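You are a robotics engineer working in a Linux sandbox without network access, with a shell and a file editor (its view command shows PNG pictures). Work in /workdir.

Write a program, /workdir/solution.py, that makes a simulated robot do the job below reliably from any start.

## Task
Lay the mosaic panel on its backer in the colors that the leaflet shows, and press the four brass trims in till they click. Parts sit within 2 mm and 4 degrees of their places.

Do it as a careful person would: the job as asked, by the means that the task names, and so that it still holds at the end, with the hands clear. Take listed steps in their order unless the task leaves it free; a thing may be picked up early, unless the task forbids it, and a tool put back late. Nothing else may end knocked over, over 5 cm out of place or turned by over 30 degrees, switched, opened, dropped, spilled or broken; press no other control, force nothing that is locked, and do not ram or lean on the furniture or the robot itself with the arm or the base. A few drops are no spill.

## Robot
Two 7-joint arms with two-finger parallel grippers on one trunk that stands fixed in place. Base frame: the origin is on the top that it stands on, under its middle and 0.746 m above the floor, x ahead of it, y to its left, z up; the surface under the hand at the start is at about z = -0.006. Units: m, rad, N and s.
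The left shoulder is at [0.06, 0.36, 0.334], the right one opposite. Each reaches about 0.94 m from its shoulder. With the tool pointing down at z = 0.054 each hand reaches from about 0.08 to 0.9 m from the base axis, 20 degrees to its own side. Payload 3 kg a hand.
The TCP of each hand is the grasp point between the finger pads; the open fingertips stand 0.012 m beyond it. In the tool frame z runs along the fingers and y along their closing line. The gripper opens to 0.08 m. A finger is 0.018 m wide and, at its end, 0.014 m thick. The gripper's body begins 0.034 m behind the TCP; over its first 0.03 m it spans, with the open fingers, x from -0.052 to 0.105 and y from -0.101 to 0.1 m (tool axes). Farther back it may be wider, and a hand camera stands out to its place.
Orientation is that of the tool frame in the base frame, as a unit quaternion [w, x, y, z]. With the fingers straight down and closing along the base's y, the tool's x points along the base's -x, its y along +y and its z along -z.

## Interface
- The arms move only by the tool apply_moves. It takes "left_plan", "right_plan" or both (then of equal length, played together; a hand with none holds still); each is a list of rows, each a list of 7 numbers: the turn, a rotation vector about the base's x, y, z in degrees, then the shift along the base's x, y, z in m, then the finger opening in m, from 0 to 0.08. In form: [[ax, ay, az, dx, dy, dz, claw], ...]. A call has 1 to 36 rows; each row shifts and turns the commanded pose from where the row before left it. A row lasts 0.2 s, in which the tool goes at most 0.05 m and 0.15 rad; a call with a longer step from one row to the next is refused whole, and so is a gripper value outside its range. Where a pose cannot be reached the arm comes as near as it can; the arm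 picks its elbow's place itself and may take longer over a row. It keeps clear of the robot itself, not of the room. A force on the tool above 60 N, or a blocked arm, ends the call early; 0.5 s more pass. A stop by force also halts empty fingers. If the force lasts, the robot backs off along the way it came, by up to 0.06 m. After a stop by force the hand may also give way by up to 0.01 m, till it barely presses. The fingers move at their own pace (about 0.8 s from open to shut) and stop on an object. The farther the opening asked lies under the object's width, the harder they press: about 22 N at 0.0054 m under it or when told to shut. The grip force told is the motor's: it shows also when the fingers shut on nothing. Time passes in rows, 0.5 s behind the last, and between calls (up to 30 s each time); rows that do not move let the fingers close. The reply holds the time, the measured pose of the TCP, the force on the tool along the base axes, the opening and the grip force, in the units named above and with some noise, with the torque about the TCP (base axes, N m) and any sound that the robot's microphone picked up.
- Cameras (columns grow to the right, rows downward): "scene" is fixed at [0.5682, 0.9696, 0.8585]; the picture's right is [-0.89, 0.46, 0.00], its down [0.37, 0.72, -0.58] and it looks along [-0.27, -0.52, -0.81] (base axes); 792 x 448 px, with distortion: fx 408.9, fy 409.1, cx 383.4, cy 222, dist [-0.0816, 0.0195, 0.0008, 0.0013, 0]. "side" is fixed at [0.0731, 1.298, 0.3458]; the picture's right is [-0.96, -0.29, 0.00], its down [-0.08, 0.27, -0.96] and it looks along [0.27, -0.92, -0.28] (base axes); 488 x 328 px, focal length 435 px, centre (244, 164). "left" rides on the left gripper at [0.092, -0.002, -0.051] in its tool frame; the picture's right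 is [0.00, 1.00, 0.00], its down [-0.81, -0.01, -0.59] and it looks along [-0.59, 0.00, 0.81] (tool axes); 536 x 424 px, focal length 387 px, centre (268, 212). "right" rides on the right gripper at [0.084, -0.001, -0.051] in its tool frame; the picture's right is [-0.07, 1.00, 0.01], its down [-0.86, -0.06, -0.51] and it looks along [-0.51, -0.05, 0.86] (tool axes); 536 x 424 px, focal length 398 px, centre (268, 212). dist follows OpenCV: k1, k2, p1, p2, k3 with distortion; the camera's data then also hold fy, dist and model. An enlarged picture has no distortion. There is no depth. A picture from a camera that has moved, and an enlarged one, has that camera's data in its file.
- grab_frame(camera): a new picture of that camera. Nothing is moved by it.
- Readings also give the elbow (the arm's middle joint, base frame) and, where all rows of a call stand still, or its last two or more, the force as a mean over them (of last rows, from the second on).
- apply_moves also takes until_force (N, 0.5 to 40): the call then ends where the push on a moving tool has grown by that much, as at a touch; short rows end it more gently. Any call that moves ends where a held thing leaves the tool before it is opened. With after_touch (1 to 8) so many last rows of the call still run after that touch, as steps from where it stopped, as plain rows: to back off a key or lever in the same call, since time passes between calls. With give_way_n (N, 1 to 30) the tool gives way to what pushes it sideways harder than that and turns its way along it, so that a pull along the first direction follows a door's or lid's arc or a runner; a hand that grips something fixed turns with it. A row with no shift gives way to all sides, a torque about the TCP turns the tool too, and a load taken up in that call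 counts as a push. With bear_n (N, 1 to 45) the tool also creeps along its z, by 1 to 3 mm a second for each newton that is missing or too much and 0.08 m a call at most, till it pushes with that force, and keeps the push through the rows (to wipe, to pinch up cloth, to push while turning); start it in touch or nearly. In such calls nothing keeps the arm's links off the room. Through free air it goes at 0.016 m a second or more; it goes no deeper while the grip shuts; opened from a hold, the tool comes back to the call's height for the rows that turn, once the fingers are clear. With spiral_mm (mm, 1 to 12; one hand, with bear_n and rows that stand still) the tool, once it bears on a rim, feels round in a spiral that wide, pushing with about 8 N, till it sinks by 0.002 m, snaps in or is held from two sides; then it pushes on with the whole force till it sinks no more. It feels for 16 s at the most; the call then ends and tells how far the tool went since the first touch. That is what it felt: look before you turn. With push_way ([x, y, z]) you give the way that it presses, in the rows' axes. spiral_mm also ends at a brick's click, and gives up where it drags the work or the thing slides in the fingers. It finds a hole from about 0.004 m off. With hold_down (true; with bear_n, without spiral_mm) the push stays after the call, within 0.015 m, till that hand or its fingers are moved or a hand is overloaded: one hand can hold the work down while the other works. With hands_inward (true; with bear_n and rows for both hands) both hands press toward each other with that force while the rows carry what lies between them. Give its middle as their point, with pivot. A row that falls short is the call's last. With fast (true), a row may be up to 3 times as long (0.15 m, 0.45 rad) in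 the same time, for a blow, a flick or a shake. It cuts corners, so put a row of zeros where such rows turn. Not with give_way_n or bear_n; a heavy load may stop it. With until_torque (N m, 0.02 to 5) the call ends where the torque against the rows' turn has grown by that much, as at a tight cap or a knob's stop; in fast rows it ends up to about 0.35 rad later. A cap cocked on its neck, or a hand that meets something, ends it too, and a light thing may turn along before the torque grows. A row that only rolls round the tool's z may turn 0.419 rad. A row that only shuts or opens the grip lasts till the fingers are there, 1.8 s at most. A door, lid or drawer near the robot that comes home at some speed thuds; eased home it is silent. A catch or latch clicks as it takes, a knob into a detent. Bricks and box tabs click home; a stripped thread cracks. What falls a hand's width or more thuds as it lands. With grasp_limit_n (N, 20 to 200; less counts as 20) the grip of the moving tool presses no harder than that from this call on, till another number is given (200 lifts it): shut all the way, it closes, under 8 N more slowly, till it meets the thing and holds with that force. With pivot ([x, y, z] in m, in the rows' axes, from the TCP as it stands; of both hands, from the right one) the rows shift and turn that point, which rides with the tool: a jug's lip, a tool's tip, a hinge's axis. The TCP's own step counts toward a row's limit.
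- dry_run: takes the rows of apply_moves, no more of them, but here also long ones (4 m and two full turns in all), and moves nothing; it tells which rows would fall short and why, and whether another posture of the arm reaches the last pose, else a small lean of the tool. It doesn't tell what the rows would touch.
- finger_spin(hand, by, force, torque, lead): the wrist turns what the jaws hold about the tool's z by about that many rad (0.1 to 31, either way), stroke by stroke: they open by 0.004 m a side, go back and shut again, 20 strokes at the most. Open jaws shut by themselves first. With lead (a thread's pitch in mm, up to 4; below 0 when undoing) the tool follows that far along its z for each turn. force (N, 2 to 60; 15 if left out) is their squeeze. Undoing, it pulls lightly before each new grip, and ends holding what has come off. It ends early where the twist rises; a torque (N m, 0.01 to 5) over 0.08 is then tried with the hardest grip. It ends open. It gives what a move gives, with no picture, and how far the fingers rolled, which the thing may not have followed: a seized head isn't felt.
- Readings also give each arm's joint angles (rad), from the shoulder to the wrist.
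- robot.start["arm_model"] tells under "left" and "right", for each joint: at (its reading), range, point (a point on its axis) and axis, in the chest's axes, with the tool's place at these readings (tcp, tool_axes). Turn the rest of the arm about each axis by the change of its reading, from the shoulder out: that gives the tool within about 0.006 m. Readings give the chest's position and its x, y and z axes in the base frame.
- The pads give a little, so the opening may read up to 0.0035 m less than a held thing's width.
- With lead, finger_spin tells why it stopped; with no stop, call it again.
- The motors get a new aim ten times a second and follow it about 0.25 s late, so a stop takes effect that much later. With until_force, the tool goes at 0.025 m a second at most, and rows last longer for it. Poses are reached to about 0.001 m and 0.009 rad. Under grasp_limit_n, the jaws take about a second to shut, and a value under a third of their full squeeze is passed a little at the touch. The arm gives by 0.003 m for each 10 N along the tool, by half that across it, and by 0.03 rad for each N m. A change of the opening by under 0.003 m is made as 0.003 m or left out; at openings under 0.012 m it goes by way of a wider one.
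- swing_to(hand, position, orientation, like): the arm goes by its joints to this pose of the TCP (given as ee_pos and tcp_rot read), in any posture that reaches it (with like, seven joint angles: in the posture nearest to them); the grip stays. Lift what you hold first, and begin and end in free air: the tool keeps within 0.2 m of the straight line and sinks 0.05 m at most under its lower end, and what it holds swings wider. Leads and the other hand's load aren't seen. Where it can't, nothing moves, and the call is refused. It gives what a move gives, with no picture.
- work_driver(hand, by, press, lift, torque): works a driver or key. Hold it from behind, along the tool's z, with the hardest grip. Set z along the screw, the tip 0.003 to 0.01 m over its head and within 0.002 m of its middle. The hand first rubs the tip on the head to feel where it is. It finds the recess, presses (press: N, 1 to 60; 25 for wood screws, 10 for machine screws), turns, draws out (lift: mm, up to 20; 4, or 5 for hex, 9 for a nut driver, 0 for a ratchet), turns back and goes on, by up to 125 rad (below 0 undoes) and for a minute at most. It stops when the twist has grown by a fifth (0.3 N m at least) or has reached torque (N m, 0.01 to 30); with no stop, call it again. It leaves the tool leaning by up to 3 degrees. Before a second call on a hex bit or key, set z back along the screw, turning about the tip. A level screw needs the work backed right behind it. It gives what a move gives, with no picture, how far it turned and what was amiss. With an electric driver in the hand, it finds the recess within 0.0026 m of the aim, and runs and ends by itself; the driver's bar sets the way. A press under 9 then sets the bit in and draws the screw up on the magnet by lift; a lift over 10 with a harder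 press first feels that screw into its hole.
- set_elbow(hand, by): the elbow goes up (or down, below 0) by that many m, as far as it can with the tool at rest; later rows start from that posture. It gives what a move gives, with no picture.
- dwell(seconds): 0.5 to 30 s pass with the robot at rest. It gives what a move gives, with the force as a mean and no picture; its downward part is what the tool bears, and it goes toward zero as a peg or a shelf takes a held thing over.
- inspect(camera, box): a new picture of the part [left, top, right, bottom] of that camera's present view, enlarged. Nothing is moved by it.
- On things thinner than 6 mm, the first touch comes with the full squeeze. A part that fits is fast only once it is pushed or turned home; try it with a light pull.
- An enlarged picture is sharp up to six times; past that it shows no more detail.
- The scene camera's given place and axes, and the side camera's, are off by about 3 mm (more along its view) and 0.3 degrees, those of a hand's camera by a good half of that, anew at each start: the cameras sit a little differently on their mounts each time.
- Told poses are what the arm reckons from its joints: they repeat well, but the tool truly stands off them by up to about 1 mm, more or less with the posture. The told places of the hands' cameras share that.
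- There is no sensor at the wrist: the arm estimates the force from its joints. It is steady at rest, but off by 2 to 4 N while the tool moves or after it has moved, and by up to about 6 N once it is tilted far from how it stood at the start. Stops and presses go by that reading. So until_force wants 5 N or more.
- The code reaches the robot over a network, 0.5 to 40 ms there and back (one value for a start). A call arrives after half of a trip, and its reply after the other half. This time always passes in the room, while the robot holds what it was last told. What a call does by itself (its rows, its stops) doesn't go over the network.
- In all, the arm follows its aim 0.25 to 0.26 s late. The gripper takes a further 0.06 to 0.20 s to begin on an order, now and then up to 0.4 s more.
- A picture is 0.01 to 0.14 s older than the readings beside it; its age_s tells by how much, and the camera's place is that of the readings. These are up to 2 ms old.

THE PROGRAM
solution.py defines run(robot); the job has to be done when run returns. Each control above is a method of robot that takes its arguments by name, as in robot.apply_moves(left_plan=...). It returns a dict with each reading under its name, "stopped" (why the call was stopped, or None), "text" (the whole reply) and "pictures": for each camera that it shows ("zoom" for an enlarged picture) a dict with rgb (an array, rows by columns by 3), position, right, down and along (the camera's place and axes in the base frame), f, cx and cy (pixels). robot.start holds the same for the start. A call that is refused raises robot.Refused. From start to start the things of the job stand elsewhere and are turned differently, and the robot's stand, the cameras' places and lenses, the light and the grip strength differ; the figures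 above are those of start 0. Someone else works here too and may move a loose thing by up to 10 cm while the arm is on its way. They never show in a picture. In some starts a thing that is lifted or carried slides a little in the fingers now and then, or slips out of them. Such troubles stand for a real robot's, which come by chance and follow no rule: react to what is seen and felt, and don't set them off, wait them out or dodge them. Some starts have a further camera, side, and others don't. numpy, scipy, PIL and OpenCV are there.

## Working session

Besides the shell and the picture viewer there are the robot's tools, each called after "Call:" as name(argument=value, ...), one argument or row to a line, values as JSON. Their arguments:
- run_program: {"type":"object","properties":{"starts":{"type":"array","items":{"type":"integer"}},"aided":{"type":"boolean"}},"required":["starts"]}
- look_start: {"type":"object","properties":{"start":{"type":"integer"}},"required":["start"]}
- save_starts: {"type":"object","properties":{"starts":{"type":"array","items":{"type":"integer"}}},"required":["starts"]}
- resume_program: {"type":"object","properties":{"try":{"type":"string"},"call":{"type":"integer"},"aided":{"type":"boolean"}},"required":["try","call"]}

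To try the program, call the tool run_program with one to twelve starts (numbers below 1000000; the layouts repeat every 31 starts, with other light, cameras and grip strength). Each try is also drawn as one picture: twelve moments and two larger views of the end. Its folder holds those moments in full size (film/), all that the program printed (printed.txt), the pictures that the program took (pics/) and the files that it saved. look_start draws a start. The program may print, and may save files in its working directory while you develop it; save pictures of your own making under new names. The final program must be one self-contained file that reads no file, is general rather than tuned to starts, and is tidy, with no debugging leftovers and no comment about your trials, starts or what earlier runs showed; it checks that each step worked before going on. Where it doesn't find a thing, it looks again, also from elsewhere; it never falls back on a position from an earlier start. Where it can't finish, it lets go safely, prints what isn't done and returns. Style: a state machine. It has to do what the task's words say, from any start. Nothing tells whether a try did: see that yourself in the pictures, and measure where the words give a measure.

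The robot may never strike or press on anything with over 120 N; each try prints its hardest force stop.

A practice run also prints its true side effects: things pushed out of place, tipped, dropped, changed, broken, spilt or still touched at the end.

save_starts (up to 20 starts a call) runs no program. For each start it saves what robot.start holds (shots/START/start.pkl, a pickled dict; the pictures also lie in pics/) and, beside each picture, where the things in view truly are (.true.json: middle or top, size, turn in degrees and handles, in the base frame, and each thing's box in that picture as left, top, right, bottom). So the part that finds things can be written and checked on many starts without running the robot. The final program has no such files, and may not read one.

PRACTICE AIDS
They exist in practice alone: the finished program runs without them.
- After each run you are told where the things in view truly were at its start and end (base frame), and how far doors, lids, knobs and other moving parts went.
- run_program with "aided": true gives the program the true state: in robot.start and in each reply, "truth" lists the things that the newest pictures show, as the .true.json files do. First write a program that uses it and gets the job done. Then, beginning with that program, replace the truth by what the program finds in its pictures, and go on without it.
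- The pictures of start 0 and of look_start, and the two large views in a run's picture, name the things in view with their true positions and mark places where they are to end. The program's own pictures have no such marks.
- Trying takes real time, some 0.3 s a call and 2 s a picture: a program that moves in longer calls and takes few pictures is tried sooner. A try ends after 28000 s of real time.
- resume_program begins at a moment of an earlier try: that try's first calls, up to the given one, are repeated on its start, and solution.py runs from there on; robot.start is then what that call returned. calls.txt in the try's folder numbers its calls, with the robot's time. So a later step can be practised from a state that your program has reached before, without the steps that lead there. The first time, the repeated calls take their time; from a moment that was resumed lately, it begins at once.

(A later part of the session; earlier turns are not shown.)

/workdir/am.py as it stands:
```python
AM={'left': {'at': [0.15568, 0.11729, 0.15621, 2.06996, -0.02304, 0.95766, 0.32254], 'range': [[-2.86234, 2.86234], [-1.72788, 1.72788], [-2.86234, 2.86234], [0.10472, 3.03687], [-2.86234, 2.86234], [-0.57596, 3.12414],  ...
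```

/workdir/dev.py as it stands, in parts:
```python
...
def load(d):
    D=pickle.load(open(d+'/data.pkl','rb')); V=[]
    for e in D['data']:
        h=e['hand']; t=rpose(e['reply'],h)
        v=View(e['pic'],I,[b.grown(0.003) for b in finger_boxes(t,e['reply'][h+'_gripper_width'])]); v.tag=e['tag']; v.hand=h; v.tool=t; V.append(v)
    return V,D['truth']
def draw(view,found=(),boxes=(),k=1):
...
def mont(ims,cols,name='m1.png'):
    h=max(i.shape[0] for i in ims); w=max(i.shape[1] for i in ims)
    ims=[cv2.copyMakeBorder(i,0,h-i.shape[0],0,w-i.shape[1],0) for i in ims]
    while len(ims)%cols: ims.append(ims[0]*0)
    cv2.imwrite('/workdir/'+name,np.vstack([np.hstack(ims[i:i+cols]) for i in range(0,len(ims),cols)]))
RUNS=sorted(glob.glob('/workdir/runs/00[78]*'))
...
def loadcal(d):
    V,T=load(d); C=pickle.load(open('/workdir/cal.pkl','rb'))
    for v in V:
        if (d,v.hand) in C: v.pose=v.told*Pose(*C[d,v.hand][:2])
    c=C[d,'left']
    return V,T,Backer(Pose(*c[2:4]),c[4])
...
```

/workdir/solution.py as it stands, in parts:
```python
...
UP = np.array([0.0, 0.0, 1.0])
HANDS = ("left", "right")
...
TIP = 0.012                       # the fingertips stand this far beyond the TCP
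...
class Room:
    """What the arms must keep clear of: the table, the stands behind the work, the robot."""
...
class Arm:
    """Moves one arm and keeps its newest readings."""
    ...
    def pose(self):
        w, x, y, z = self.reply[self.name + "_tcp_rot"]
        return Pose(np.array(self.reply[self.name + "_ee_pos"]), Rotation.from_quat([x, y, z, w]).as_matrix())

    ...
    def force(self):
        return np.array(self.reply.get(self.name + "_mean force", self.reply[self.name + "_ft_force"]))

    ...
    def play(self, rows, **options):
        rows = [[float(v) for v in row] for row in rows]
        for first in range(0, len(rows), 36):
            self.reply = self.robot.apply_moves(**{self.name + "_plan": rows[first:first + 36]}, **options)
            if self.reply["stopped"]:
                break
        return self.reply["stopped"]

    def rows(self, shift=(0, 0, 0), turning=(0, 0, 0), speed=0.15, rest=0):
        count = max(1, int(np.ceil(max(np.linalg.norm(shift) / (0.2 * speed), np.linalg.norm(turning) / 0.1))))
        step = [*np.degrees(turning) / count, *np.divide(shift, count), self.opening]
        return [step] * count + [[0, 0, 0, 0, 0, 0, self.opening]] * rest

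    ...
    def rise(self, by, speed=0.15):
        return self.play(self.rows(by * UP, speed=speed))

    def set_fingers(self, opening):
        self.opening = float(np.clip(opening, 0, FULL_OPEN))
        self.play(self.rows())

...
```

```bash
cd /workdir && cat ex6.py ex4.py dev.py; ls runs/018_start7; cat runs/018_start7/printed.txt | head -60
```

```text
import pickle
def run(robot):
    room=Room(); A=[Arm(robot,h,room) for h in HANDS]; A[0].other,A[1].other=A[1],A[0]
    room.table=-0.003; room.foot_x[:]=0.485; s=1.0626
    B=Backer(flat_pose(0.3696,-0.0789,-0.003,np.radians(-88.97)),s); a=A[1]
    p=robot.start['pictures']['right']; cam=a.pose.inverse()*camera_pose(p)
    data=[]; log=open('log.txt','w')
    def snap(tag,zoom=None,half=60):
        a.play(a.rows(rest=1))
        r=robot.grab_frame(camera=a.name); pic=r['pictures'][a.name]
        rep={k:v for k,v in a.reply.items() if k!='pictures'}
        data.append(dict(tag=tag,hand=a.name,pic=pic,reply=rep))
        for z in ([] if zoom is None else zoom):
            c=View(pic,a.mount,[]).project(np.array(z)); c=np.clip(c,half,[536-half,424-half]).astype(int).tolist()
            r=robot.inspect(camera=a.name,box=[c[0]-half,c[1]-half,c[0]+half,c[1]+half])
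            data.append(dict(tag=tag+'_zoom',hand=a.name,pic=r['pictures']['zoom'],reply=rep))
    def goto(t): a.go(a.route([t])[0][0])
    def look(point,dist,yaw,lean):
        t=tool_pose([0,0,0],np.radians(yaw),np.radians(lean)); c=t*cam
        goto(t.shifted(np.array(point)-c.to_world([0,-0.12*dist,dist])))
    def touch(tag,depth=0.03):
        st=a.play(a.rows(-depth*UP,speed=0.01),until_force=6); z0=a.pose.pos[2]
        a.play(a.rows(rest=3))
        print(tag,bool(st),'tip z %.1f %.1f'%((z0-TIP+0.003)*1000,(a.pose.pos[2]-TIP+0.003)*1000),a.force)
    def probe(tag,p,yaw):
        goto(tool_pose([p[0],p[1],0.037],yaw)); touch(tag,0.035); a.rise(0.05)
    for x in A: x.rise(0.36-x.pose.pos[2])
    for x in A: x.park()
    W=lambda x,y,z=0.01: B.pose.to_world(np.array([x,y,z])*s)
    by=B.pose.yaw
    tr=np.array([0.3325,-0.4221,0.005])
    a.set_fingers(0.024)
    goto(tool_pose([*tr[:2],0.037],np.radians(163))); touch('beside trim',0.035); zt=a.pose.pos[2]
    a.rise(0.011); a.set_fingers(0); a.play(a.rows(rest=3)); print('gripped',a.width,a.force,(a.pose.pos[2]-zt)*1000)
    snap('grip'); a.rise(0.04); a.play(a.rows(rest=3)); print('lifted',a.width,a.force)
    g=tool_pose([*W(.1235,0)[:2],0.045],by-np.pi/2); goto(g.raised(0.02)); goto(g); snap('hover',[W(.1235,-.06,.02)],90)
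    touch('set trim'); snap('set',[W(.1235,-.06,.02)],90)
    a.set_fingers(0.024); a.rise(0.02); snap('released'); a.set_fingers(0); touch('trim top')
    for i in range(7):
        a.play(a.rows(-0.002*UP,speed=0.01,rest=3)); print('press %.1f'%((a.pose.pos[2]-TIP+0.003)*1000),a.force,[k for k in a.reply if 'sound' in k or 'hear' in k],a.reply['stopped']); print(a.reply['text'],file=log)
    a.rise(0.05); a.set_fingers(0.08)
    look(W(.125,-.075),0.11,180,5); snap('after',[W(.1235,-.07)])
    for (x,y,yaw),(sx,sy),dep in (((0.385,-0.306,-51),(.0895,.027),0.003),((0.319,-0.271,-83),(-.0895,0.),0.004)):
        a.set_fingers(0.034); goto(tool_pose([x,y,0.075],np.radians(yaw+180))); snap('tile')
        goto(tool_pose([x,y,0.03],np.radians(yaw+180))); touch('beside tile',0.03); zt=a.pose.pos[2]
        a.rise(0.0106-dep); a.set_fingers(0); print('gripped',a.width,a.force,a.reply['right_grasp_force'],10.6-(a.pose.pos[2]-zt)*1000); zg=a.pose.pos[2]-zt
        snap('grip'); a.rise(0.04); print('lifted',a.width)
        g=tool_pose([*W(sx,sy)[:2],0.047],by+np.pi); goto(g); snap('hover')
        a.glide(tool_pose([*W(sx,sy)[:2],-0.003+0.0234+0.0012+TIP],by+np.pi),0.03); a.set_fingers(0.032); snap('rel'); a.set_fingers(0); print('wiped',a.width); a.rise(0.005); touch('tile top'); a.rise(0.05); a.set_fingers(0.08); snap('check')
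    print(list(a.reply),file=log)
    pickle.dump(dict(data=data,truth=None),open('data.pkl','wb')); log.close()
import pickle
def run(robot):
    room=Room(); A=[Arm(robot,h,room) for h in HANDS]; A[0].other,A[1].other=A[1],A[0]
    s=robot.start
    cam={}
    for a in A:
        p=s['pictures'][a.name]
        cam[a.name]=a.pose.inverse()*Pose(p['position'],np.stack([p['right'],p['down'],p['along']],1))
    data=[]
    def snap(a,tag):
        a.play(a.rows(rest=1))
        r=robot.grab_frame(camera=a.name)
        data.append(dict(tag=tag,hand=a.name,pic=r['pictures'][a.name],reply={k:v for k,v in a.reply.items() if k!='pictures'},truth=r.get('truth'),keys=list(r)))
    def look(point,dist,yaws,leans,tag,arms=A):
        best=None
        for a in arms:
            for yaw in yaws:
                for lean in leans:
                    t=tool_pose([0,0,0],np.radians(yaw),np.radians(lean)); c=t*cam[a.name]
                    t=t.shifted(np.array(point)-c.to_world([0,-0.12*dist,dist]))
                    r=a.route([t])
                    if r:
                        cost=r[1]+0.3*np.abs(r[0][0]-a.joints).max()
                        if best is None or cost<best[0]: best=(cost,a,r[0][0])
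        if best is None: print('no view',tag); return
        best[1].go(best[2]); snap(best[1],tag); return best[1]
    for a in A: a.rise(0.36-a.pose.pos[2])
    for a in A: a.park()
    B=s['truth'][0]; c=np.array(B['centre'])
    for y in np.arange(0.86,-0.5,-0.19):
        if abs(y-c[1])<0.55: look([0.3,y,0],0.46,(90,-90),(-25,),'survey')
    room.foot_x[:]=c[0]+0.095
    for a in A:
        for yaw,lean,d in((90,0,0.24),(90,-25,0.15),(180,0,0.26),(-90,0,0.15),(-90,-25,0.27)):
            look(c,d,(yaw,),(lean,),'calib',[a])
    look(c+[0.14,-0.2,0.05],0.38,(180,150,210),(0,),'leaf')
    look(c+[0.14,-0.27,0.05],0.25,(180,150,210),(0,),'leaf2')
    pickle.dump(dict(data=data,truth=s['truth']),open('data.pkl','wb'))
    rng=np.random.default_rng(0)
    if abs(c[0]-0.407)<1e-4 or abs(c[0]-0.372)<1e-4:
      f=open('servo.txt','w')
      a=look(c,0.15,(90,),(0,),'x',A[:1])
      for k in range(6):
        g=tool_pose(c+[rng.uniform(-.06,0),rng.uniform(-.08,.08),0.05],np.pi/2+rng.uniform(-.1,.1))
        a.glide(g.raised(0.04)); a.glide(g); out=[]
        def err(): return g.pos-a.pose.pos, turn_vector(g.rot@a.pose.rot.T)
        def log(): e,r=err(); out.append('(%.1f %.1f %.1f|%.0f %.0f %.0f)'%(*(e*1000),*(r*1000)))
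        log()
        for i in range(4):
            e,r=err()
            if k%3==0: a.play(a.rows(e,r))
            elif k%3==1: a.play(a.rows(e+0.004*UP,r)+a.rows(-0.004*UP,speed=0.01))
            else: a.play(a.rows(e+0.002*UP,r)+a.rows(-0.0035*UP)+a.rows(0.0025*UP)+a.rows(-0.001*UP))
            log()
        print('ABC'[k%3],*out,file=f)
      f.close()
import glob,pickle,sys,time
exec(''.join(open(f).read() for f in sorted(glob.glob('/workdir/src/*.py'))))
np.set_printoptions(precision=4,suppress=True,linewidth=200)
I=Pose(np.zeros(3),np.eye(3))
def rpose(r,h):
    w,x,y,z=r[h+'_tcp_rot']; return Pose(np.array(r[h+'_ee_pos']),Rotation.from_quat([x,y,z,w]).as_matrix())
def load(d):
    D=pickle.load(open(d+'/data.pkl','rb')); V=[]
    for e in D['data']:
        h=e['hand']; t=rpose(e['reply'],h)
        v=View(e['pic'],I,[b.grown(0.003) for b in finger_boxes(t,e['reply'][h+'_gripper_width'])]); v.tag=e['tag']; v.hand=h; v.tool=t; V.append(v)
    return V,D['truth']
def draw(view,found=(),boxes=(),k=1):
    im=cv2.resize(view.rgb[:,:,::-1].astype(np.uint8),None,fx=k,fy=k,interpolation=cv2.INTER_CUBIC)
    for s in found:
        if s.view is view:
            for p,w in zip(s.pixels,s.weights): cv2.circle(im,tuple(np.round((p*k-.5)*16).astype(int).tolist()),20,(0,int(255*w),int(255*(1-w))),-1,cv2.LINE_AA,4)
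    for b in boxes:
        c=view.project(b.corners())*k-.5
        if np.abs(c).max()>5000: continue
        for i,j in itertools.combinations(range(8),2):
            if np.count_nonzero(CORNERS[i]+CORNERS[j])==2: cv2.line(im,tuple(np.round(c[i]*16).astype(int).tolist()),tuple(np.round(c[j]*16).astype(int).tolist()),(255,0,255),1,cv2.LINE_AA,4)
    return im
def mont(ims,cols,name='m1.png'):
    h=max(i.shape[0] for i in ims); w=max(i.shape[1] for i in ims)
    ims=[cv2.copyMakeBorder(i,0,h-i.shape[0],0,w-i.shape[1],0) for i in ims]
    while len(ims)%cols: ims.append(ims[0]*0)
    cv2.imwrite('/workdir/'+name,np.vstack([np.hstack(ims[i:i+cols]) for i in range(0,len(ims),cols)]))
RUNS=sorted(glob.glob('/workdir/runs/00[78]*'))
K={'s':'short tile','m':'medium tile','l':'long tile'}; C={'wh':'white','bl':'black','br':'brown','gr':'green'}
_w='lwh sbl mbr mgr lbr swh sbr mwh lbl lgr mbl sbr mbr sgr lwh'.split()
ROWS0=[[(K[w[0]],C[w[1:]]) for w in _w[3*i:3*i+3]] for i in range(5)]
def loadcal(d):
    V,T=load(d); C=pickle.load(open('/workdir/cal.pkl','rb'))
    for v in V:
        if (d,v.hand) in C: v.pose=v.told*Pose(*C[d,v.hand][:2])
    c=C[d,'left']
    return V,T,Backer(Pose(*c[2:4]),c[4])
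class Stub:
    def __init__(s,i): s.start=pickle.load(open(f'/workdir/shots/{i}/start.pkl','rb'))
def arms(i,foot=0.5):
    room=Room(); room.foot_x[:]=foot; r=Stub(i); A=[Arm(r,h,room) for h in HANDS]; A[0].other,A[1].other=A[1],A[0]; return A
calls.txt
data.pkl
film
film.png
log.txt
pics
printed.txt
solution.py
beside trim True tip z 0.5 0.5 [ 1.91 -0.05  0.  ]
gripped 0.0112 [0.39 0.49 1.13] 10.799999999999999
lifted 0.0112 [ 0.66 -1.24 -0.49]
set trim True tip z 24.1 24.1 [ 0.02 -1.41 -2.03]
trim top True tip z 30.4 30.4 [ 1.13 -0.77  3.06]
press 30.4 [ 0.19 -1.31  8.7 ] [] None
press 30.0 [ 0.54 -2.84 13.79] [] None
press 30.0 [-0.87 -3.67 19.65] [] None
press 30.0 [-2.26 -4.2  25.56] [] None
press 30.1 [-2.51 -4.77 31.49] [] None
press 30.1 [-2.92 -3.16 35.8 ] [] None
press 30.0 [-4.66 -3.91 42.01] [] None
beside tile True tip z 0.5 0.5 [-0.95 -0.64  1.31]
gripped 0.0231 [ 0.99 -1.46 -0.27] 63.9 3.099999999999998
lifted 0.0231
wiped 0.0
tile top True tip z 23.7 23.7 [1.08 0.59 1.42]
beside tile True tip z 0.5 0.5 [ 1.69 -0.81  0.48]
gripped 0.0231 [ 1.09 -1.3   0.17] 64.0 3.9000000000000004
lifted 0.0231
wiped 0.0
tile top True tip z 23.6 23.6 [-0.79 -0.76  0.74]
```

```bash
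cd /workdir && head -70 runs/018_start7/log.txt | cut -c1-260; tail -2 runs/018_start7/log.txt; grep -n -i -E "click|sound|hear|thud" -r runs/*/log.txt runs/*/calls.txt runs/*/printed.txt | head; cat mock.py; cat t10.py; cat t1.py
```

```text
time_s: 50.8
left_ee_pos: [0.1944, 0.8407, 0.4467]
left_tcp_rot: [0.001, 0.002, 1.0, 0.002]
left_ft_force: [-1.0, 0.4, 0.3]
left_mean force: [-0.95, 0.37, 0.26]
left_torque: [-0.12, 0.04, -0.04]
left_gripper_width: 0.0799
left_grasp_force: 0.1
left_joint angles: [-1.253, -0.202, -0.04, 2.002, -0.007, 1.339, -1.295]
left_elbow: [0.0619, 0.3779, 0.6599]
right_ee_pos: [0.3721, -0.2104, 0.0394]
right_tcp_rot: [0.0, -0.009, 1.0, 0.001]
right_ft_force: [0.1, -1.2, 8.5]
right_mean force: [0.19, -1.31, 8.7]
right_torque: [-0.19, 0.26, -0.08]
right_gripper_width: 0.0
right_grasp_force: 44.8
right_joint angles: [0.436, 0.223, 0.007, 2.852, -0.009, 0.066, 0.436]
right_elbow: [0.196, -0.2961, 0.6241]
right joints allow a turn about the tool's z of: [2.443, -4.887]
chest position: [-0.0002, -0.0, 0.3341]
chest axes: [[1.0, 0.0, 0.0001], [0.0, 1.0, 0.0], [-0.0001, 0.0, 1.0]]
time_s: 52.1
left_ee_pos: [0.1944, 0.8407, 0.4466]
left_tcp_rot: [0.001, 0.002, 1.0, 0.002]
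left_ft_force: [-0.9, 0.4, 0.3]
left_mean force: [-0.93, 0.38, 0.29]
left_torque: [-0.11, 0.06, -0.04]
left_gripper_width: 0.0799
left_grasp_force: 0.1
left_joint angles: [-1.253, -0.202, -0.04, 2.002, -0.007, 1.339, -1.295]
left_elbow: [0.0619, 0.3779, 0.6599]
right_ee_pos: [0.3724, -0.2101, 0.039]
right_tcp_rot: [0.001, -0.009, 1.0, 0.001]
right_ft_force: [0.6, -2.9, 13.8]
right_mean force: [0.54, -2.84, 13.79]
right_torque: [-0.19, 0.16, -0.06]
right_gripper_width: 0.0
right_grasp_force: 44.8
right_joint angles: [0.438, 0.223, 0.007, 2.852, -0.009, 0.063, 0.436]
right_elbow: [0.196, -0.2961, 0.6241]
right joints allow a turn about the tool's z of: [2.443, -5.061]
chest position: [-0.0002, -0.0, 0.3341]
chest axes: [[1.0, 0.0, 0.0001], [0.0, 1.0, -0.0001], [-0.0001, 0.0001, 1.0]]
time_s: 53.4
left_ee_pos: [0.1944, 0.8407, 0.4466]
left_tcp_rot: [0.001, 0.002, 1.0, 0.002]
left_ft_force: [-1.0, 0.4, 0.3]
left_mean force: [-0.93, 0.39, 0.31]
left_torque: [-0.13, 0.06, -0.04]
left_gripper_width: 0.0799
left_grasp_force: 0.0
left_joint angles: [-1.253, -0.202, -0.04, 2.002, -0.007, 1.339, -1.295]
left_elbow: [0.0619, 0.3779, 0.6599]
right_ee_pos: [0.3724, -0.21, 0.039]
right_tcp_rot: [0.001, -0.009, 1.0, 0.001]
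right_ft_force: [-1.0, -3.7, 19.6]
right_mean force: [-0.87, -3.67, 19.65]
right_torque: [-0.14, 0.16, -0.05]
right_gripper_width: 0.0
right_grasp_force: 44.4
right_joint angles: [0.438, 0.225, 0.007, 2.852, -0.009, 0.063, 0.436]
right_elbow: [0.196, -0.2961, 0.6241]
right joints allow a turn about the tool's z of: [2.443, -5.061]
chest position: [-0.0003, -0.0, 0.3341]
chest axes: [[1.0, 0.0, 0.0002], [0.0, 1.0, -0.0001], [-0.0002, 0.0001, 1.0]]
time_s: 54.7
left_ee_pos: [0.1943, 0.8407, 0.4466]
left_tcp_rot: [0.001, 0.002, 1.0, 0.002]
left_ft_force: [-1.0, 0.4, 0.3]
chest axes: [[1.0, 0.0, 0.0005], [0.0, 1.0, -0.0003], [-0.0005, 0.0003, 1.0]]
['stopped', 'text', 'time_s', 'left_ee_pos', 'left_tcp_rot', 'left_ft_force', 'left_mean force', 'left_torque', 'left_gripper_width', 'left_grasp_force', 'left_joint angles', 'left_elbow', 'right_ee_pos', 'right_tcp_rot', 'right_ft_force', 'right_mean force', 'right_torque', 'right_gripper_width', 'right_grasp_force', 'right_joint angles', 'right_elbow', "right joints allow a turn about the tool's z of", 'chest position', 'chest axes', 'truth', 'pictures']
from dev import *
class Mock:
    class Refused(Exception): pass
    def __init__(s,i):
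        s.start=Stub(i).start; s.r=dict(s.start); s.m={a.name:a.model for a in arms(i)}
    def put(s,h,q):
        p=s.m[h].pose_at(q); x,y,z,w=Rotation.from_matrix(p.rot).as_quat(); s.r=dict(s.r)
        s.r.update({h+'_joint angles':q,h+'_ee_pos':p.pos,h+'_tcp_rot':[w,x,y,z],'stopped':None}); return s.r
    def swing_to(s,hand,like,**k): return s.put(hand,np.array(like))
    def apply_moves(s,**k):
        h='left' if 'left_plan' in k else 'right'; q=np.array(s.r[h+'_joint angles'])
        for r in k[h+'_plan']:
            p=s.m[h].pose_at(q); g=p.pos+r[3:6]; g[2]=max(g[2],0.01); q=s.m[h].solve(g,turn(np.radians(r[:3]))@p.rot,q)[0][0]
        return s.put(h,q)
    def grab_frame(s,camera,**k): return dict(pictures={camera:s.start['pictures'][camera],'zoom':s.start['pictures'][camera]})
    inspect=grab_frame
if __name__=='__main__':
    exec(open(sys.argv[1]).read()); import os; os.chdir('/tmp'); run(Mock(int(sys.argv[2])))
from dev import *
d=RUNS[0]; V,T,b=loadcal(d); S=[v for v in V if v.tag=='survey']; table=-0.003
sizes={k:s*1.0626 for k,s in SIZES.items() if 'trim' in k}
for v in S:
    for sc,k,p in rectangles(v,aim_point(v,table+0.016),0.33,sizes,2*MM,0.12,0.85):
        box=Box(flat_pose(*p.pos[:2],table+sizes[k][2]/2,p.yaw),sizes[k])
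        b2,s2=fit_box([v],box,[],4*MM,(0.005,0.005,1e-5,1e-4,1e-4,0.1)); print(v.hand,k,round(sc,2),round(s2,2),b2.pose.pos,np.degrees(b2.pose.yaw))
from dev import *
ims=[]; S=make_slots(ROWS0); out={}
for d in RUNS:
    V,T=load(d); sc=np.sum([t['size'][0] for t in T])/np.sum([.275]+[SIZES[t['name'].split()[0]+' tile'][0] for t in T[1:]])
    print(d[-8:],T[0]['centre'],T[0]['foot_top_z'],T[0]['yaw'],round(T[0]['size'][0]/.275,4),round(sc,4))
    bs=[find_backer(v,0.0) for v in V if v.tag=='survey']
    print('  ',[(b.pose.pos[:2].round(3).tolist(),round(float(b.scale),3)) if b else None for b in bs])
    b=[b for b in bs if b][0]
    for h in HANDS:
        C_=[v for v in V if v.tag=='calib' and v.hand==h]
        if len(C_)<3: continue
        t=time.time(); m,b2=calibrate(C_,b,S,0.03)
        print('  ',h,len(C_),m.pos*1000,turn_vector(m.rot)*1000,b2.pose.pos,round(np.degrees(b2.pose.yaw),2),round(b2.scale,4),'%.1fs'%(time.time()-t))
        out[d,h]=(m.pos,m.rot,b2.pose.pos,b2.pose.rot,b2.scale)
        o=[]
        for v in C_:
            v.pose=v.told*m; b3,f,ag=fit_backer([v],b2,S,[],2*MM,(0.005,0.005,0.005,0.005,0.02,1e-5)[1:]); o.append('%.2f %s'%(ag.mean(),((b3.pose.pos-b2.pose.pos)*1000).round(1)))
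            ims.append(draw(v,f))
        print('      ',*o)
mont(ims[:5]+ims[10:14],3); pickle.dump(out,open('cal.pkl','wb'))
```

View /workdir/runs/018_start7/film.png

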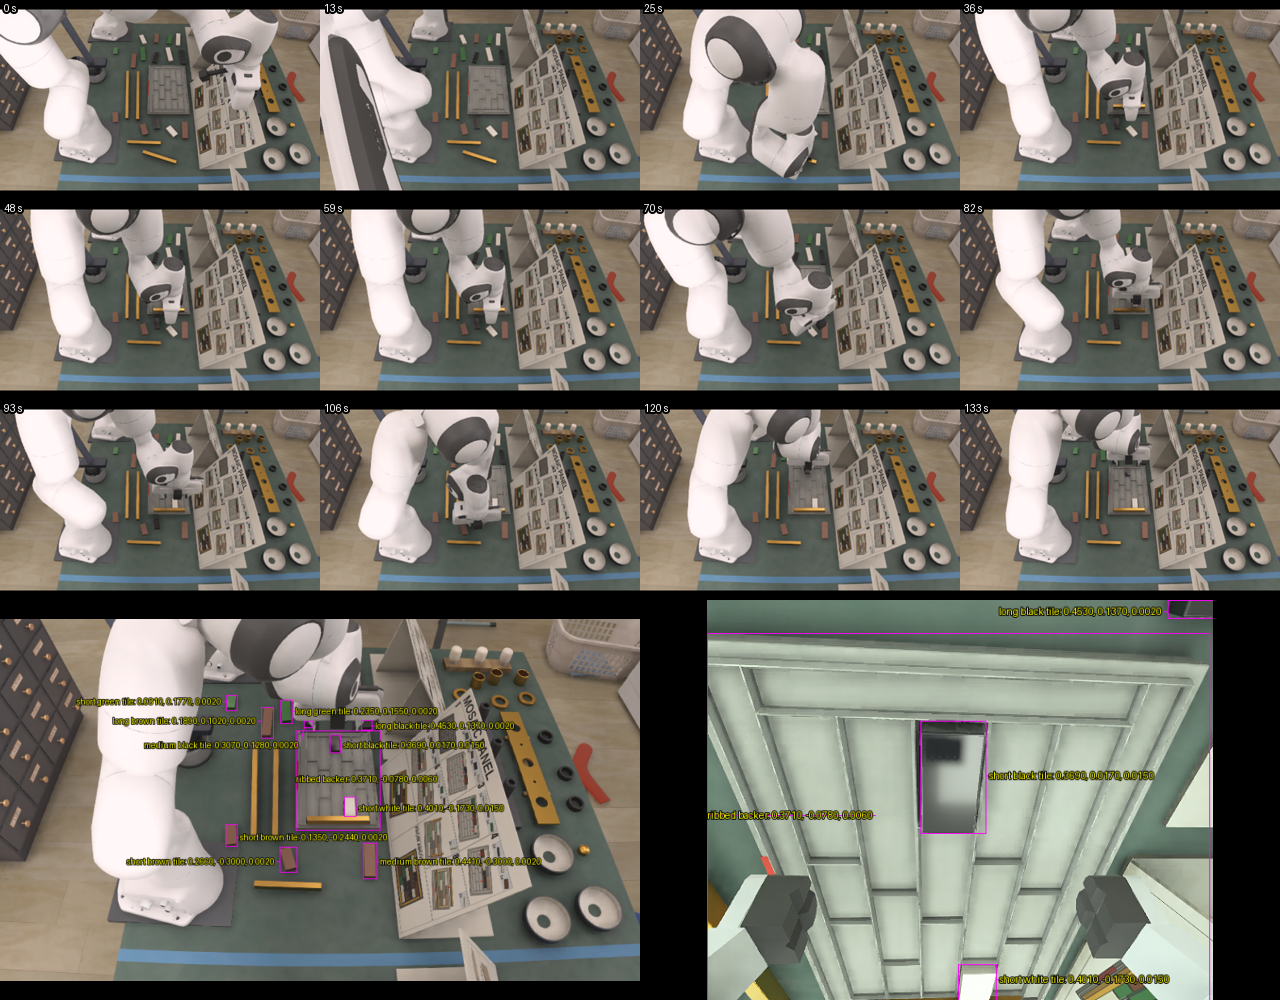

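```bash
cd /workdir && cut -d: -f1 runs/018_start7/log.txt | sort | uniq -c; cat runs/018_start7/calls.txt | head -60 | cut -c1-220; python -c "
from dev import *
V,T=load('runs/018_start7'); print([v.tag for v in V]); mont([draw(v) for v in V[:9]],3); mont([draw(v) for v in V[9:]],3,'m2.png')"
```

```text
      1 ['stopped', 'text', 'time_s', 'left_ee_pos', 'left_tcp_rot', 'left_ft_force', 'left_mean force', 'left_torque', 'left_gripper_width', 'left_grasp_force', 'left_joint angles', 'left_elbow', 'right_ee_pos', 'right_tcp_rot', 'right_ft_force', 'right_mean force', 'right_torque', 'right_gripper_width', 'right_grasp_force', 'right_joint angles', 'right_elbow', "right joints allow a turn about the tool's z of", 'chest position', 'chest axes', 'truth', 'pictures']
      7 chest axes
      7 chest position
      7 left_ee_pos
      7 left_elbow
      7 left_ft_force
      7 left_grasp_force
      7 left_gripper_width
      7 left_joint angles
      7 left_mean force
      7 left_tcp_rot
      7 left_torque
      7 right joints allow a turn about the tool's z of
      7 right_ee_pos
      7 right_elbow
      7 right_ft_force
      7 right_grasp_force
      7 right_gripper_width
      7 right_joint angles
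      7 right_mean force
      7 right_tcp_rot
      7 right_torque
      7 time_s
1 1.1 s apply_moves
2 2.2 s apply_moves
3 4.9 s swing_to
4 7.4 s swing_to
5 10.0 s swing_to
6 12.5 s swing_to
7 14.6 s apply_moves
8 17.6 s swing_to
9 20.4 s swing_to
10 21.5 s swing_to
11 25.3 s apply_moves
12 26.8 s apply_moves
13 27.5 s apply_moves
14 28.6 s apply_moves
15 29.9 s apply_moves
16 30.9 s apply_moves
17 30.9 s grab_frame
18 31.9 s apply_moves
19 33.2 s apply_moves
20 36.0 s swing_to
21 36.8 s swing_to
22 37.7 s apply_moves
23 37.7 s grab_frame
24 37.8 s inspect
25 39.8 s apply_moves
26 41.1 s apply_moves
27 42.0 s apply_moves
28 42.0 s grab_frame
29 42.0 s inspect
30 42.9 s apply_moves
31 43.6 s apply_moves
32 44.6 s apply_moves
33 44.6 s grab_frame
34 45.7 s apply_moves
35 48.1 s apply_moves
36 49.5 s apply_moves
37 50.8 s apply_moves
38 52.1 s apply_moves
39 53.4 s apply_moves
40 54.7 s apply_moves
41 56.0 s apply_moves
42 57.3 s apply_moves
43 58.6 s apply_moves
44 59.5 s apply_moves
45 61.1 s apply_moves
46 64.4 s swing_to
47 65.3 s apply_moves
48 65.3 s grab_frame
49 65.3 s inspect
50 66.5 s apply_moves
51 70.2 s swing_to
52 71.1 s apply_moves
53 71.1 s grab_frame
54 72.2 s swing_to
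55 75.2 s apply_moves
56 76.5 s apply_moves
57 77.2 s apply_moves
58 78.1 s apply_moves
59 79.0 s apply_moves
60 79.0 s grab_frame
['grip', 'hover', 'hover_zoom', 'set', 'set_zoom', 'released', 'after', 'after_zoom', 'tile', 'grip', 'hover', 'rel', 'check', 'tile', 'grip', 'hover', 'rel', 'check']
```

View /workdir/m1.png

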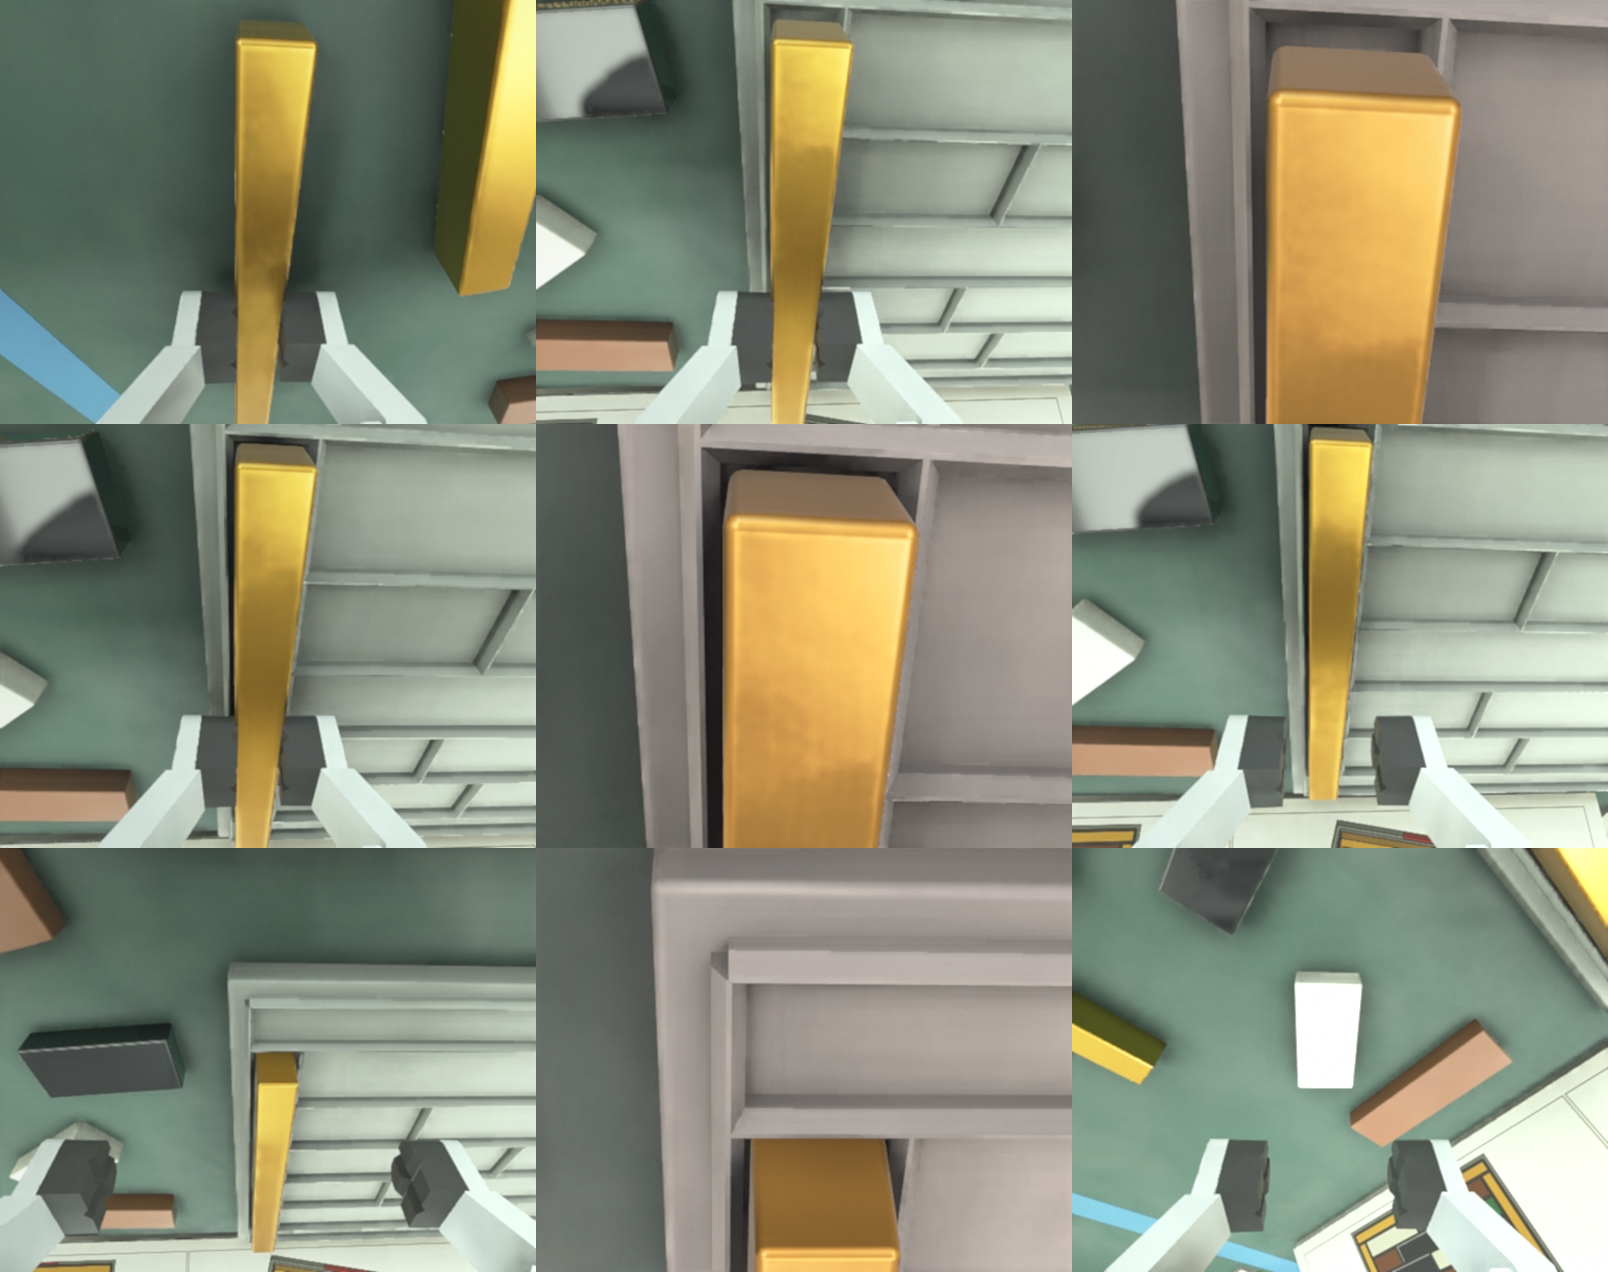

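View /workdir/m2.png

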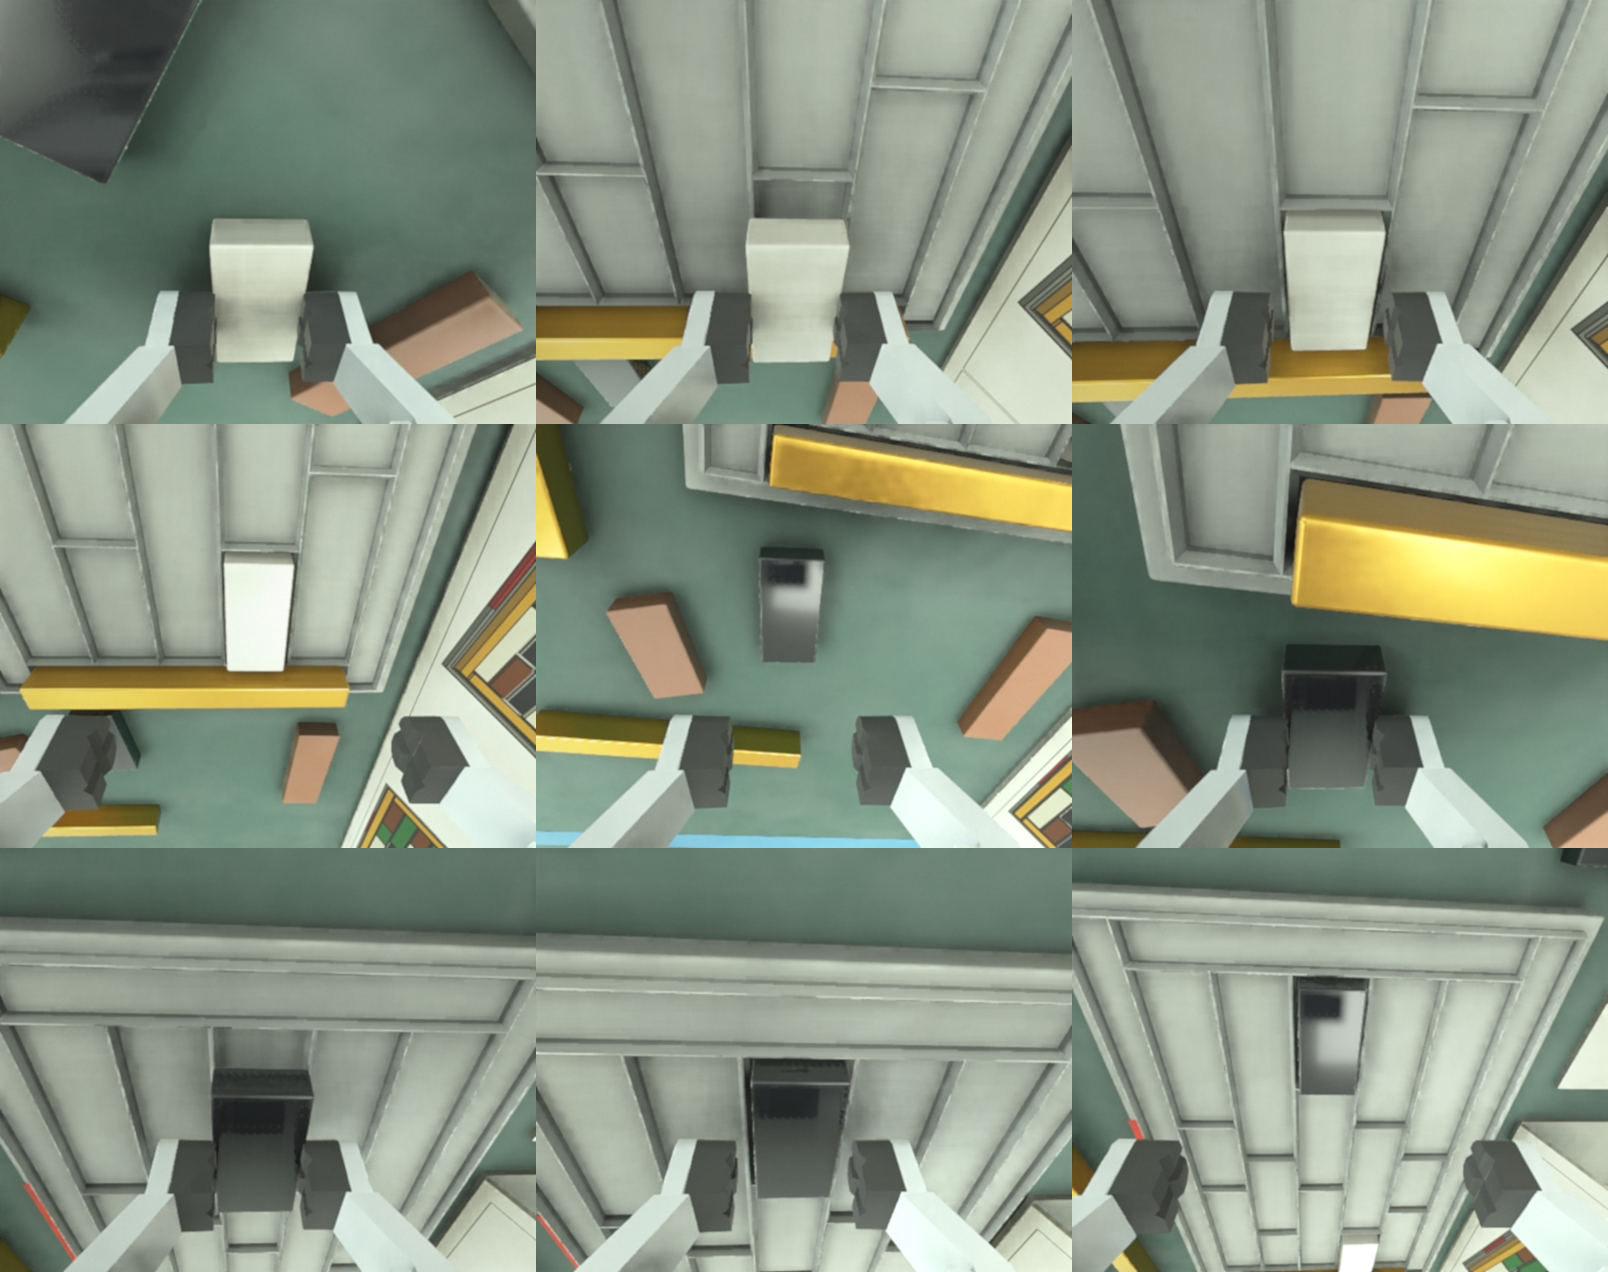

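```bash
cd /workdir && head -c 300 am.py; echo; head -12 ex7.py; cat > ex9.py <<'E'
def run(robot):
    robot.start['arm_model']=AM
    room=Room(); A=[Arm(robot,h,room) for h in HANDS]; A[0].other,A[1].other=A[1],A[0]
    room.table=-0.003; room.foot_x[:]=0.485; a=A[1]; a.opening=0
    def say(tag):
        odd=[l for l in a.reply['text'].splitlines() if not l.startswith(('left','right','chest','time_s'))]
        print(tag,'%.1f'%((a.pose.pos[2]-TIP+0.003)*1000),a.force[2],odd,[k for k in a.reply if not k.startswith(('left','right','chest','time_s','stopped','text','truth','pictures'))])
    def touch(tag,depth=0.03):
        a.play(a.rows(-depth*UP,speed=0.01),until_force=6); say(tag); a.play(a.rows(rest=3)); say('rest')
    touch('set'); z=a.pose.pos[2]
    a.set_fingers(0.024); say('open'); a.rise(0.012); a.set_fingers(0); touch('top')
    for i in range(8):
        a.play(a.rows(-0.002*UP,speed=0.01,rest=3)); say('press')
    a.rise(0.025); say('up'); a.set_fingers(0.024); a.rise(z+0.001-a.pose.pos[2],0.03); a.set_fingers(0); a.play(a.rows(rest=3)); say('grip')
    for i in range(3):
        a.play(a.rows(0.002*UP,speed=0.01,rest=3)); say('pull')
E
cat src/*.py am.py ex9.py > solution.py
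```

```text
AM={'left': {'at': [0.15568, 0.11729, 0.15621, 2.06996, -0.02304, 0.95766, 0.32254], 'range': [[-2.86234, 2.86234], [-1.72788, 1.72788], [-2.86234, 2.86234], [0.10472, 3.03687], [-2.86234, 2.86234], [-0.57596, 3.12414], [-3.64774, 2.07694]], 'point': [[0.06, 0.36, 0.0], [0.06, 0.36, 0.0], [0.0966, 0
import pickle
def run(robot):
    room=Room(); A=[Arm(robot,h,room) for h in HANDS]; A[0].other,A[1].other=A[1],A[0]
    room.table=-0.003; room.foot_x[:]=0.485; a=A[1]
    for x in A: x.rise(0.36-x.pose.pos[2])
    for x in A: x.park()
    log=[]; orig=robot.swing_to
    class R:
        Refused=robot.Refused
        def apply_moves(s,**k): return robot.apply_moves(**k)
        def swing_to(s,**k):
            q0=a.joints; t0=a.reply['time_s']
```

Call:
resume_program(
  try="018_start7",
  call=24,
  aided=true,
)

```text
start 7: the program ran to its end; ended at 66 s after 23 calls; force stops 0; side effects: mosaic short trim1 is still touched; picture: runs/019_start7/film.png
truly, at the start (base frame, m): ribbed backer middle [0.37, -0.079, 0.006], turned -89.0 degrees; long white tile middle [0.381, 0.155, 0.002], turned -81.0 degrees; short black tile middle [0.319, -0.271, 0.002], turned -83.0 degrees; medium brown tile middle [0.441, -0.3, 0.002], turned -92.0 degrees; medium green tile middle [0.387, 0.279, 0.002], turned 80.0 degrees; long brown tile middle [0.189, 0.102, 0.002], turned -89.0 degrees; short white tile middle [0.385, -0.306, 0.002], turned -51.0 degrees; short brown tile middle [0.266, -0.3, 0.002], turned -73.0 degrees; medium white tile middle [0.229, 0.275, 0.002], turned -71.0 degrees; long black tile middle [0.453, 0.137, 0.002], turned -85.0 degrees; long green tile middle [0.235, 0.155, 0.002], turned -83.0 degrees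; medium black tile middle [0.307, 0.128, 0.002], turned 78.0 degrees; short brown tile middle [0.135, -0.244, 0.002], turned -82.0 degrees; medium brown tile middle [0.309, 0.286, 0.002], turned -92.0 degrees; short green tile middle [0.081, 0.177, 0.002], turned -88.0 degrees; long white tile middle [0.436, 0.279, 0.002], turned -94.0 degrees
truly, at the end (base frame, m): ribbed backer middle [0.371, -0.08, 0.008], turned -89.0 degrees; long white tile middle [0.381, 0.155, 0.002], turned -81.0 degrees; short black tile middle [0.319, -0.271, 0.002], turned -83.0 degrees; medium brown tile middle [0.441, -0.3, 0.002], turned -92.0 degrees; medium green tile middle [0.387, 0.279, 0.002], turned 80.0 degrees; long brown tile middle [0.189, 0.102, 0.002], turned -89.0 degrees; short white tile middle [0.385, -0.306, 0.002], turned -51.0 degrees; short brown tile middle [0.266, -0.3, 0.002], turned -73.0 degrees; medium white tile middle [0.229, 0.275, 0.002], turned -71.0 degrees; long black tile middle [0.453, 0.137, 0.002], turned -85.0 degrees; long green tile middle [0.235, 0.155, 0.002], turned -83.0 degrees; medium black tile middle [0.307, 0.128, 0.002], turned 78.0 degrees; short brown tile middle [0.135, -0.244, 0.002], turned -82.0 degrees; medium brown tile middle [0.309, 0.286, 0.002], turned -92.0 degrees; short green tile middle [0.081, 0.177, 0.002], turned -88.0 degrees; long white tile middle [0.436, 0.279, 0.002], turned -94.0 degrees
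set 24.2 -0.2 ['heard: snap', "stopped in row 7 (right hand): the force on the tool changed by as much as was asked; the commanded pose now lies on the row's line, as far along as the tool got"] ['heard']
rest 24.2 -2.03 [] []
open 25.2 -0.02 [] []
top 30.1 0.8 ["stopped in row 5 (right hand): the force on the tool changed by as much as was asked; the commanded pose now lies on the row's line, as far along as the tool got"] []
rest 30.1 0.99 [] []
press 30.1 6.76 [] []
press 30.1 11.9 [] []
press 30.1 17.3 [] []
press 30.2 23.13 [] []
press 30.2 28.64 [] []
press 30.4 33.85 [] []
press 30.3 40.12 [] []
press 30.3 45.97 [] []
up 38.7 0.6 [] []
grip 25.2 0.19 [] []
pull 26.2 -4.37 [] []
pull 27.5 -4.69 [] []
pull 30.0 -5.65 [] []
```

```bash
cd /workdir && sed -i 's/calibrate(C_,b,S,0.03)/calibrate(C_,b,[],0.03)/' t1.py && python t1.py | grep -v '^       ' && python -c "
from dev import *
ims=[]
for d in RUNS:
    V,T,b=loadcal(d); S=[v for v in V if v.tag=='survey']
    row=[cv2.resize(draw(v),None,fx=.6,fy=.6,interpolation=cv2.INTER_AREA) for v in S][:6]
    ims+=row+[row[0]*0]*(6-len(row))
mont(ims,6)"
```

```text
7_start7 [0.37, -0.079, 0.006] [-0.003, 0.014] -89.0 1.0618 1.0635
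   [None, ([0.364, -0.075], 1.064), ([0.366, -0.076], 1.07), ([0.367, -0.081], 1.051), None]
   left 5 [2.248  1.8581 0.5402] [-1.9896  1.8921 -0.944 ] [ 0.3698 -0.0783 -0.0035] -89.01 1.0747 0.2s
   right 5 [-0.5693  1.2835 -3.1045] [ 1.1585 -0.5917  0.5679] [ 0.3695 -0.0789 -0.002 ] -88.97 1.0665 0.2s
8_start0 [0.407, 0.365, 0.002] [-0.006, 0.009] -104.0 0.9236 0.9226
   [None, None, ([0.405, 0.367], 0.921), None, None, None]
   left 5 [1.4144 2.52   0.8125] [ 2.2456 -2.8477 -0.8198] [ 0.4068  0.3651 -0.005 ] -104.25 0.9277 0.2s
_start10 [0.348, -0.124, 0.006] [-0.002, 0.014] -94.0 0.9782 0.9774
   [None, None, ([0.344, -0.121], 0.985), ([0.347, -0.126], 0.969), None]
   left 5 [3.425  3.3789 2.8597] [0.7398 1.3677 1.8446] [ 0.348  -0.1248 -0.0002] -93.81 0.9798 0.2s
   right 5 [-0.247  -0.4297 -3.8006] [-0.386   2.0153 -1.1035] [ 0.3475 -0.1244 -0.0014] -93.75 0.9768 0.2s
8_start2 [0.361, 0.415, -0.002] [-0.01, 0.006] -90.0 0.9964 0.9993
   [None, None, ([0.359, 0.418], 0.976), None, None, None]
   left 4 [ 0.9811  1.38   -2.6551] [ 2.6417  0.6898 -1.6778] [ 0.3616  0.4153 -0.01  ] -89.77 1.002 0.2s
8_start4 [0.372, -0.099, 0.0] [-0.008, 0.008] -92.0 0.9636 0.9599
   [None, ([0.369, -0.093], 0.947), ([0.369, -0.096], 0.948), None, None]
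   left 5 [0.1682 0.7228 0.2188] [0.8101 1.3433 2.5122] [ 0.3717 -0.0982 -0.0077] -92.31 0.9637 0.2s
   right 5 [-2.7945  6.1781 -8.0524] [ 2.7205  1.2251 -0.029 ] [ 0.372  -0.0967  0.0004] -92.35 0.9654 0.2s
8_start9 [0.355, -0.058, 0.005] [-0.003, 0.013] -88.0 0.9855 0.9825
   [None, None, ([0.351, -0.055], 0.976), ([0.352, -0.057], 0.978), None, None]
   left 5 [ 1.9411  1.0931 -0.6543] [ 0.1247 -0.5018 -1.2455] [ 0.3548 -0.0576 -0.0033] -87.68 0.9857 0.2s
   right 5 [ 0.3232 -2.1046 -1.5986] [-0.0589  0.0781  0.7637] [ 0.3546 -0.0578 -0.0021] -87.72 0.9807 0.2s
```

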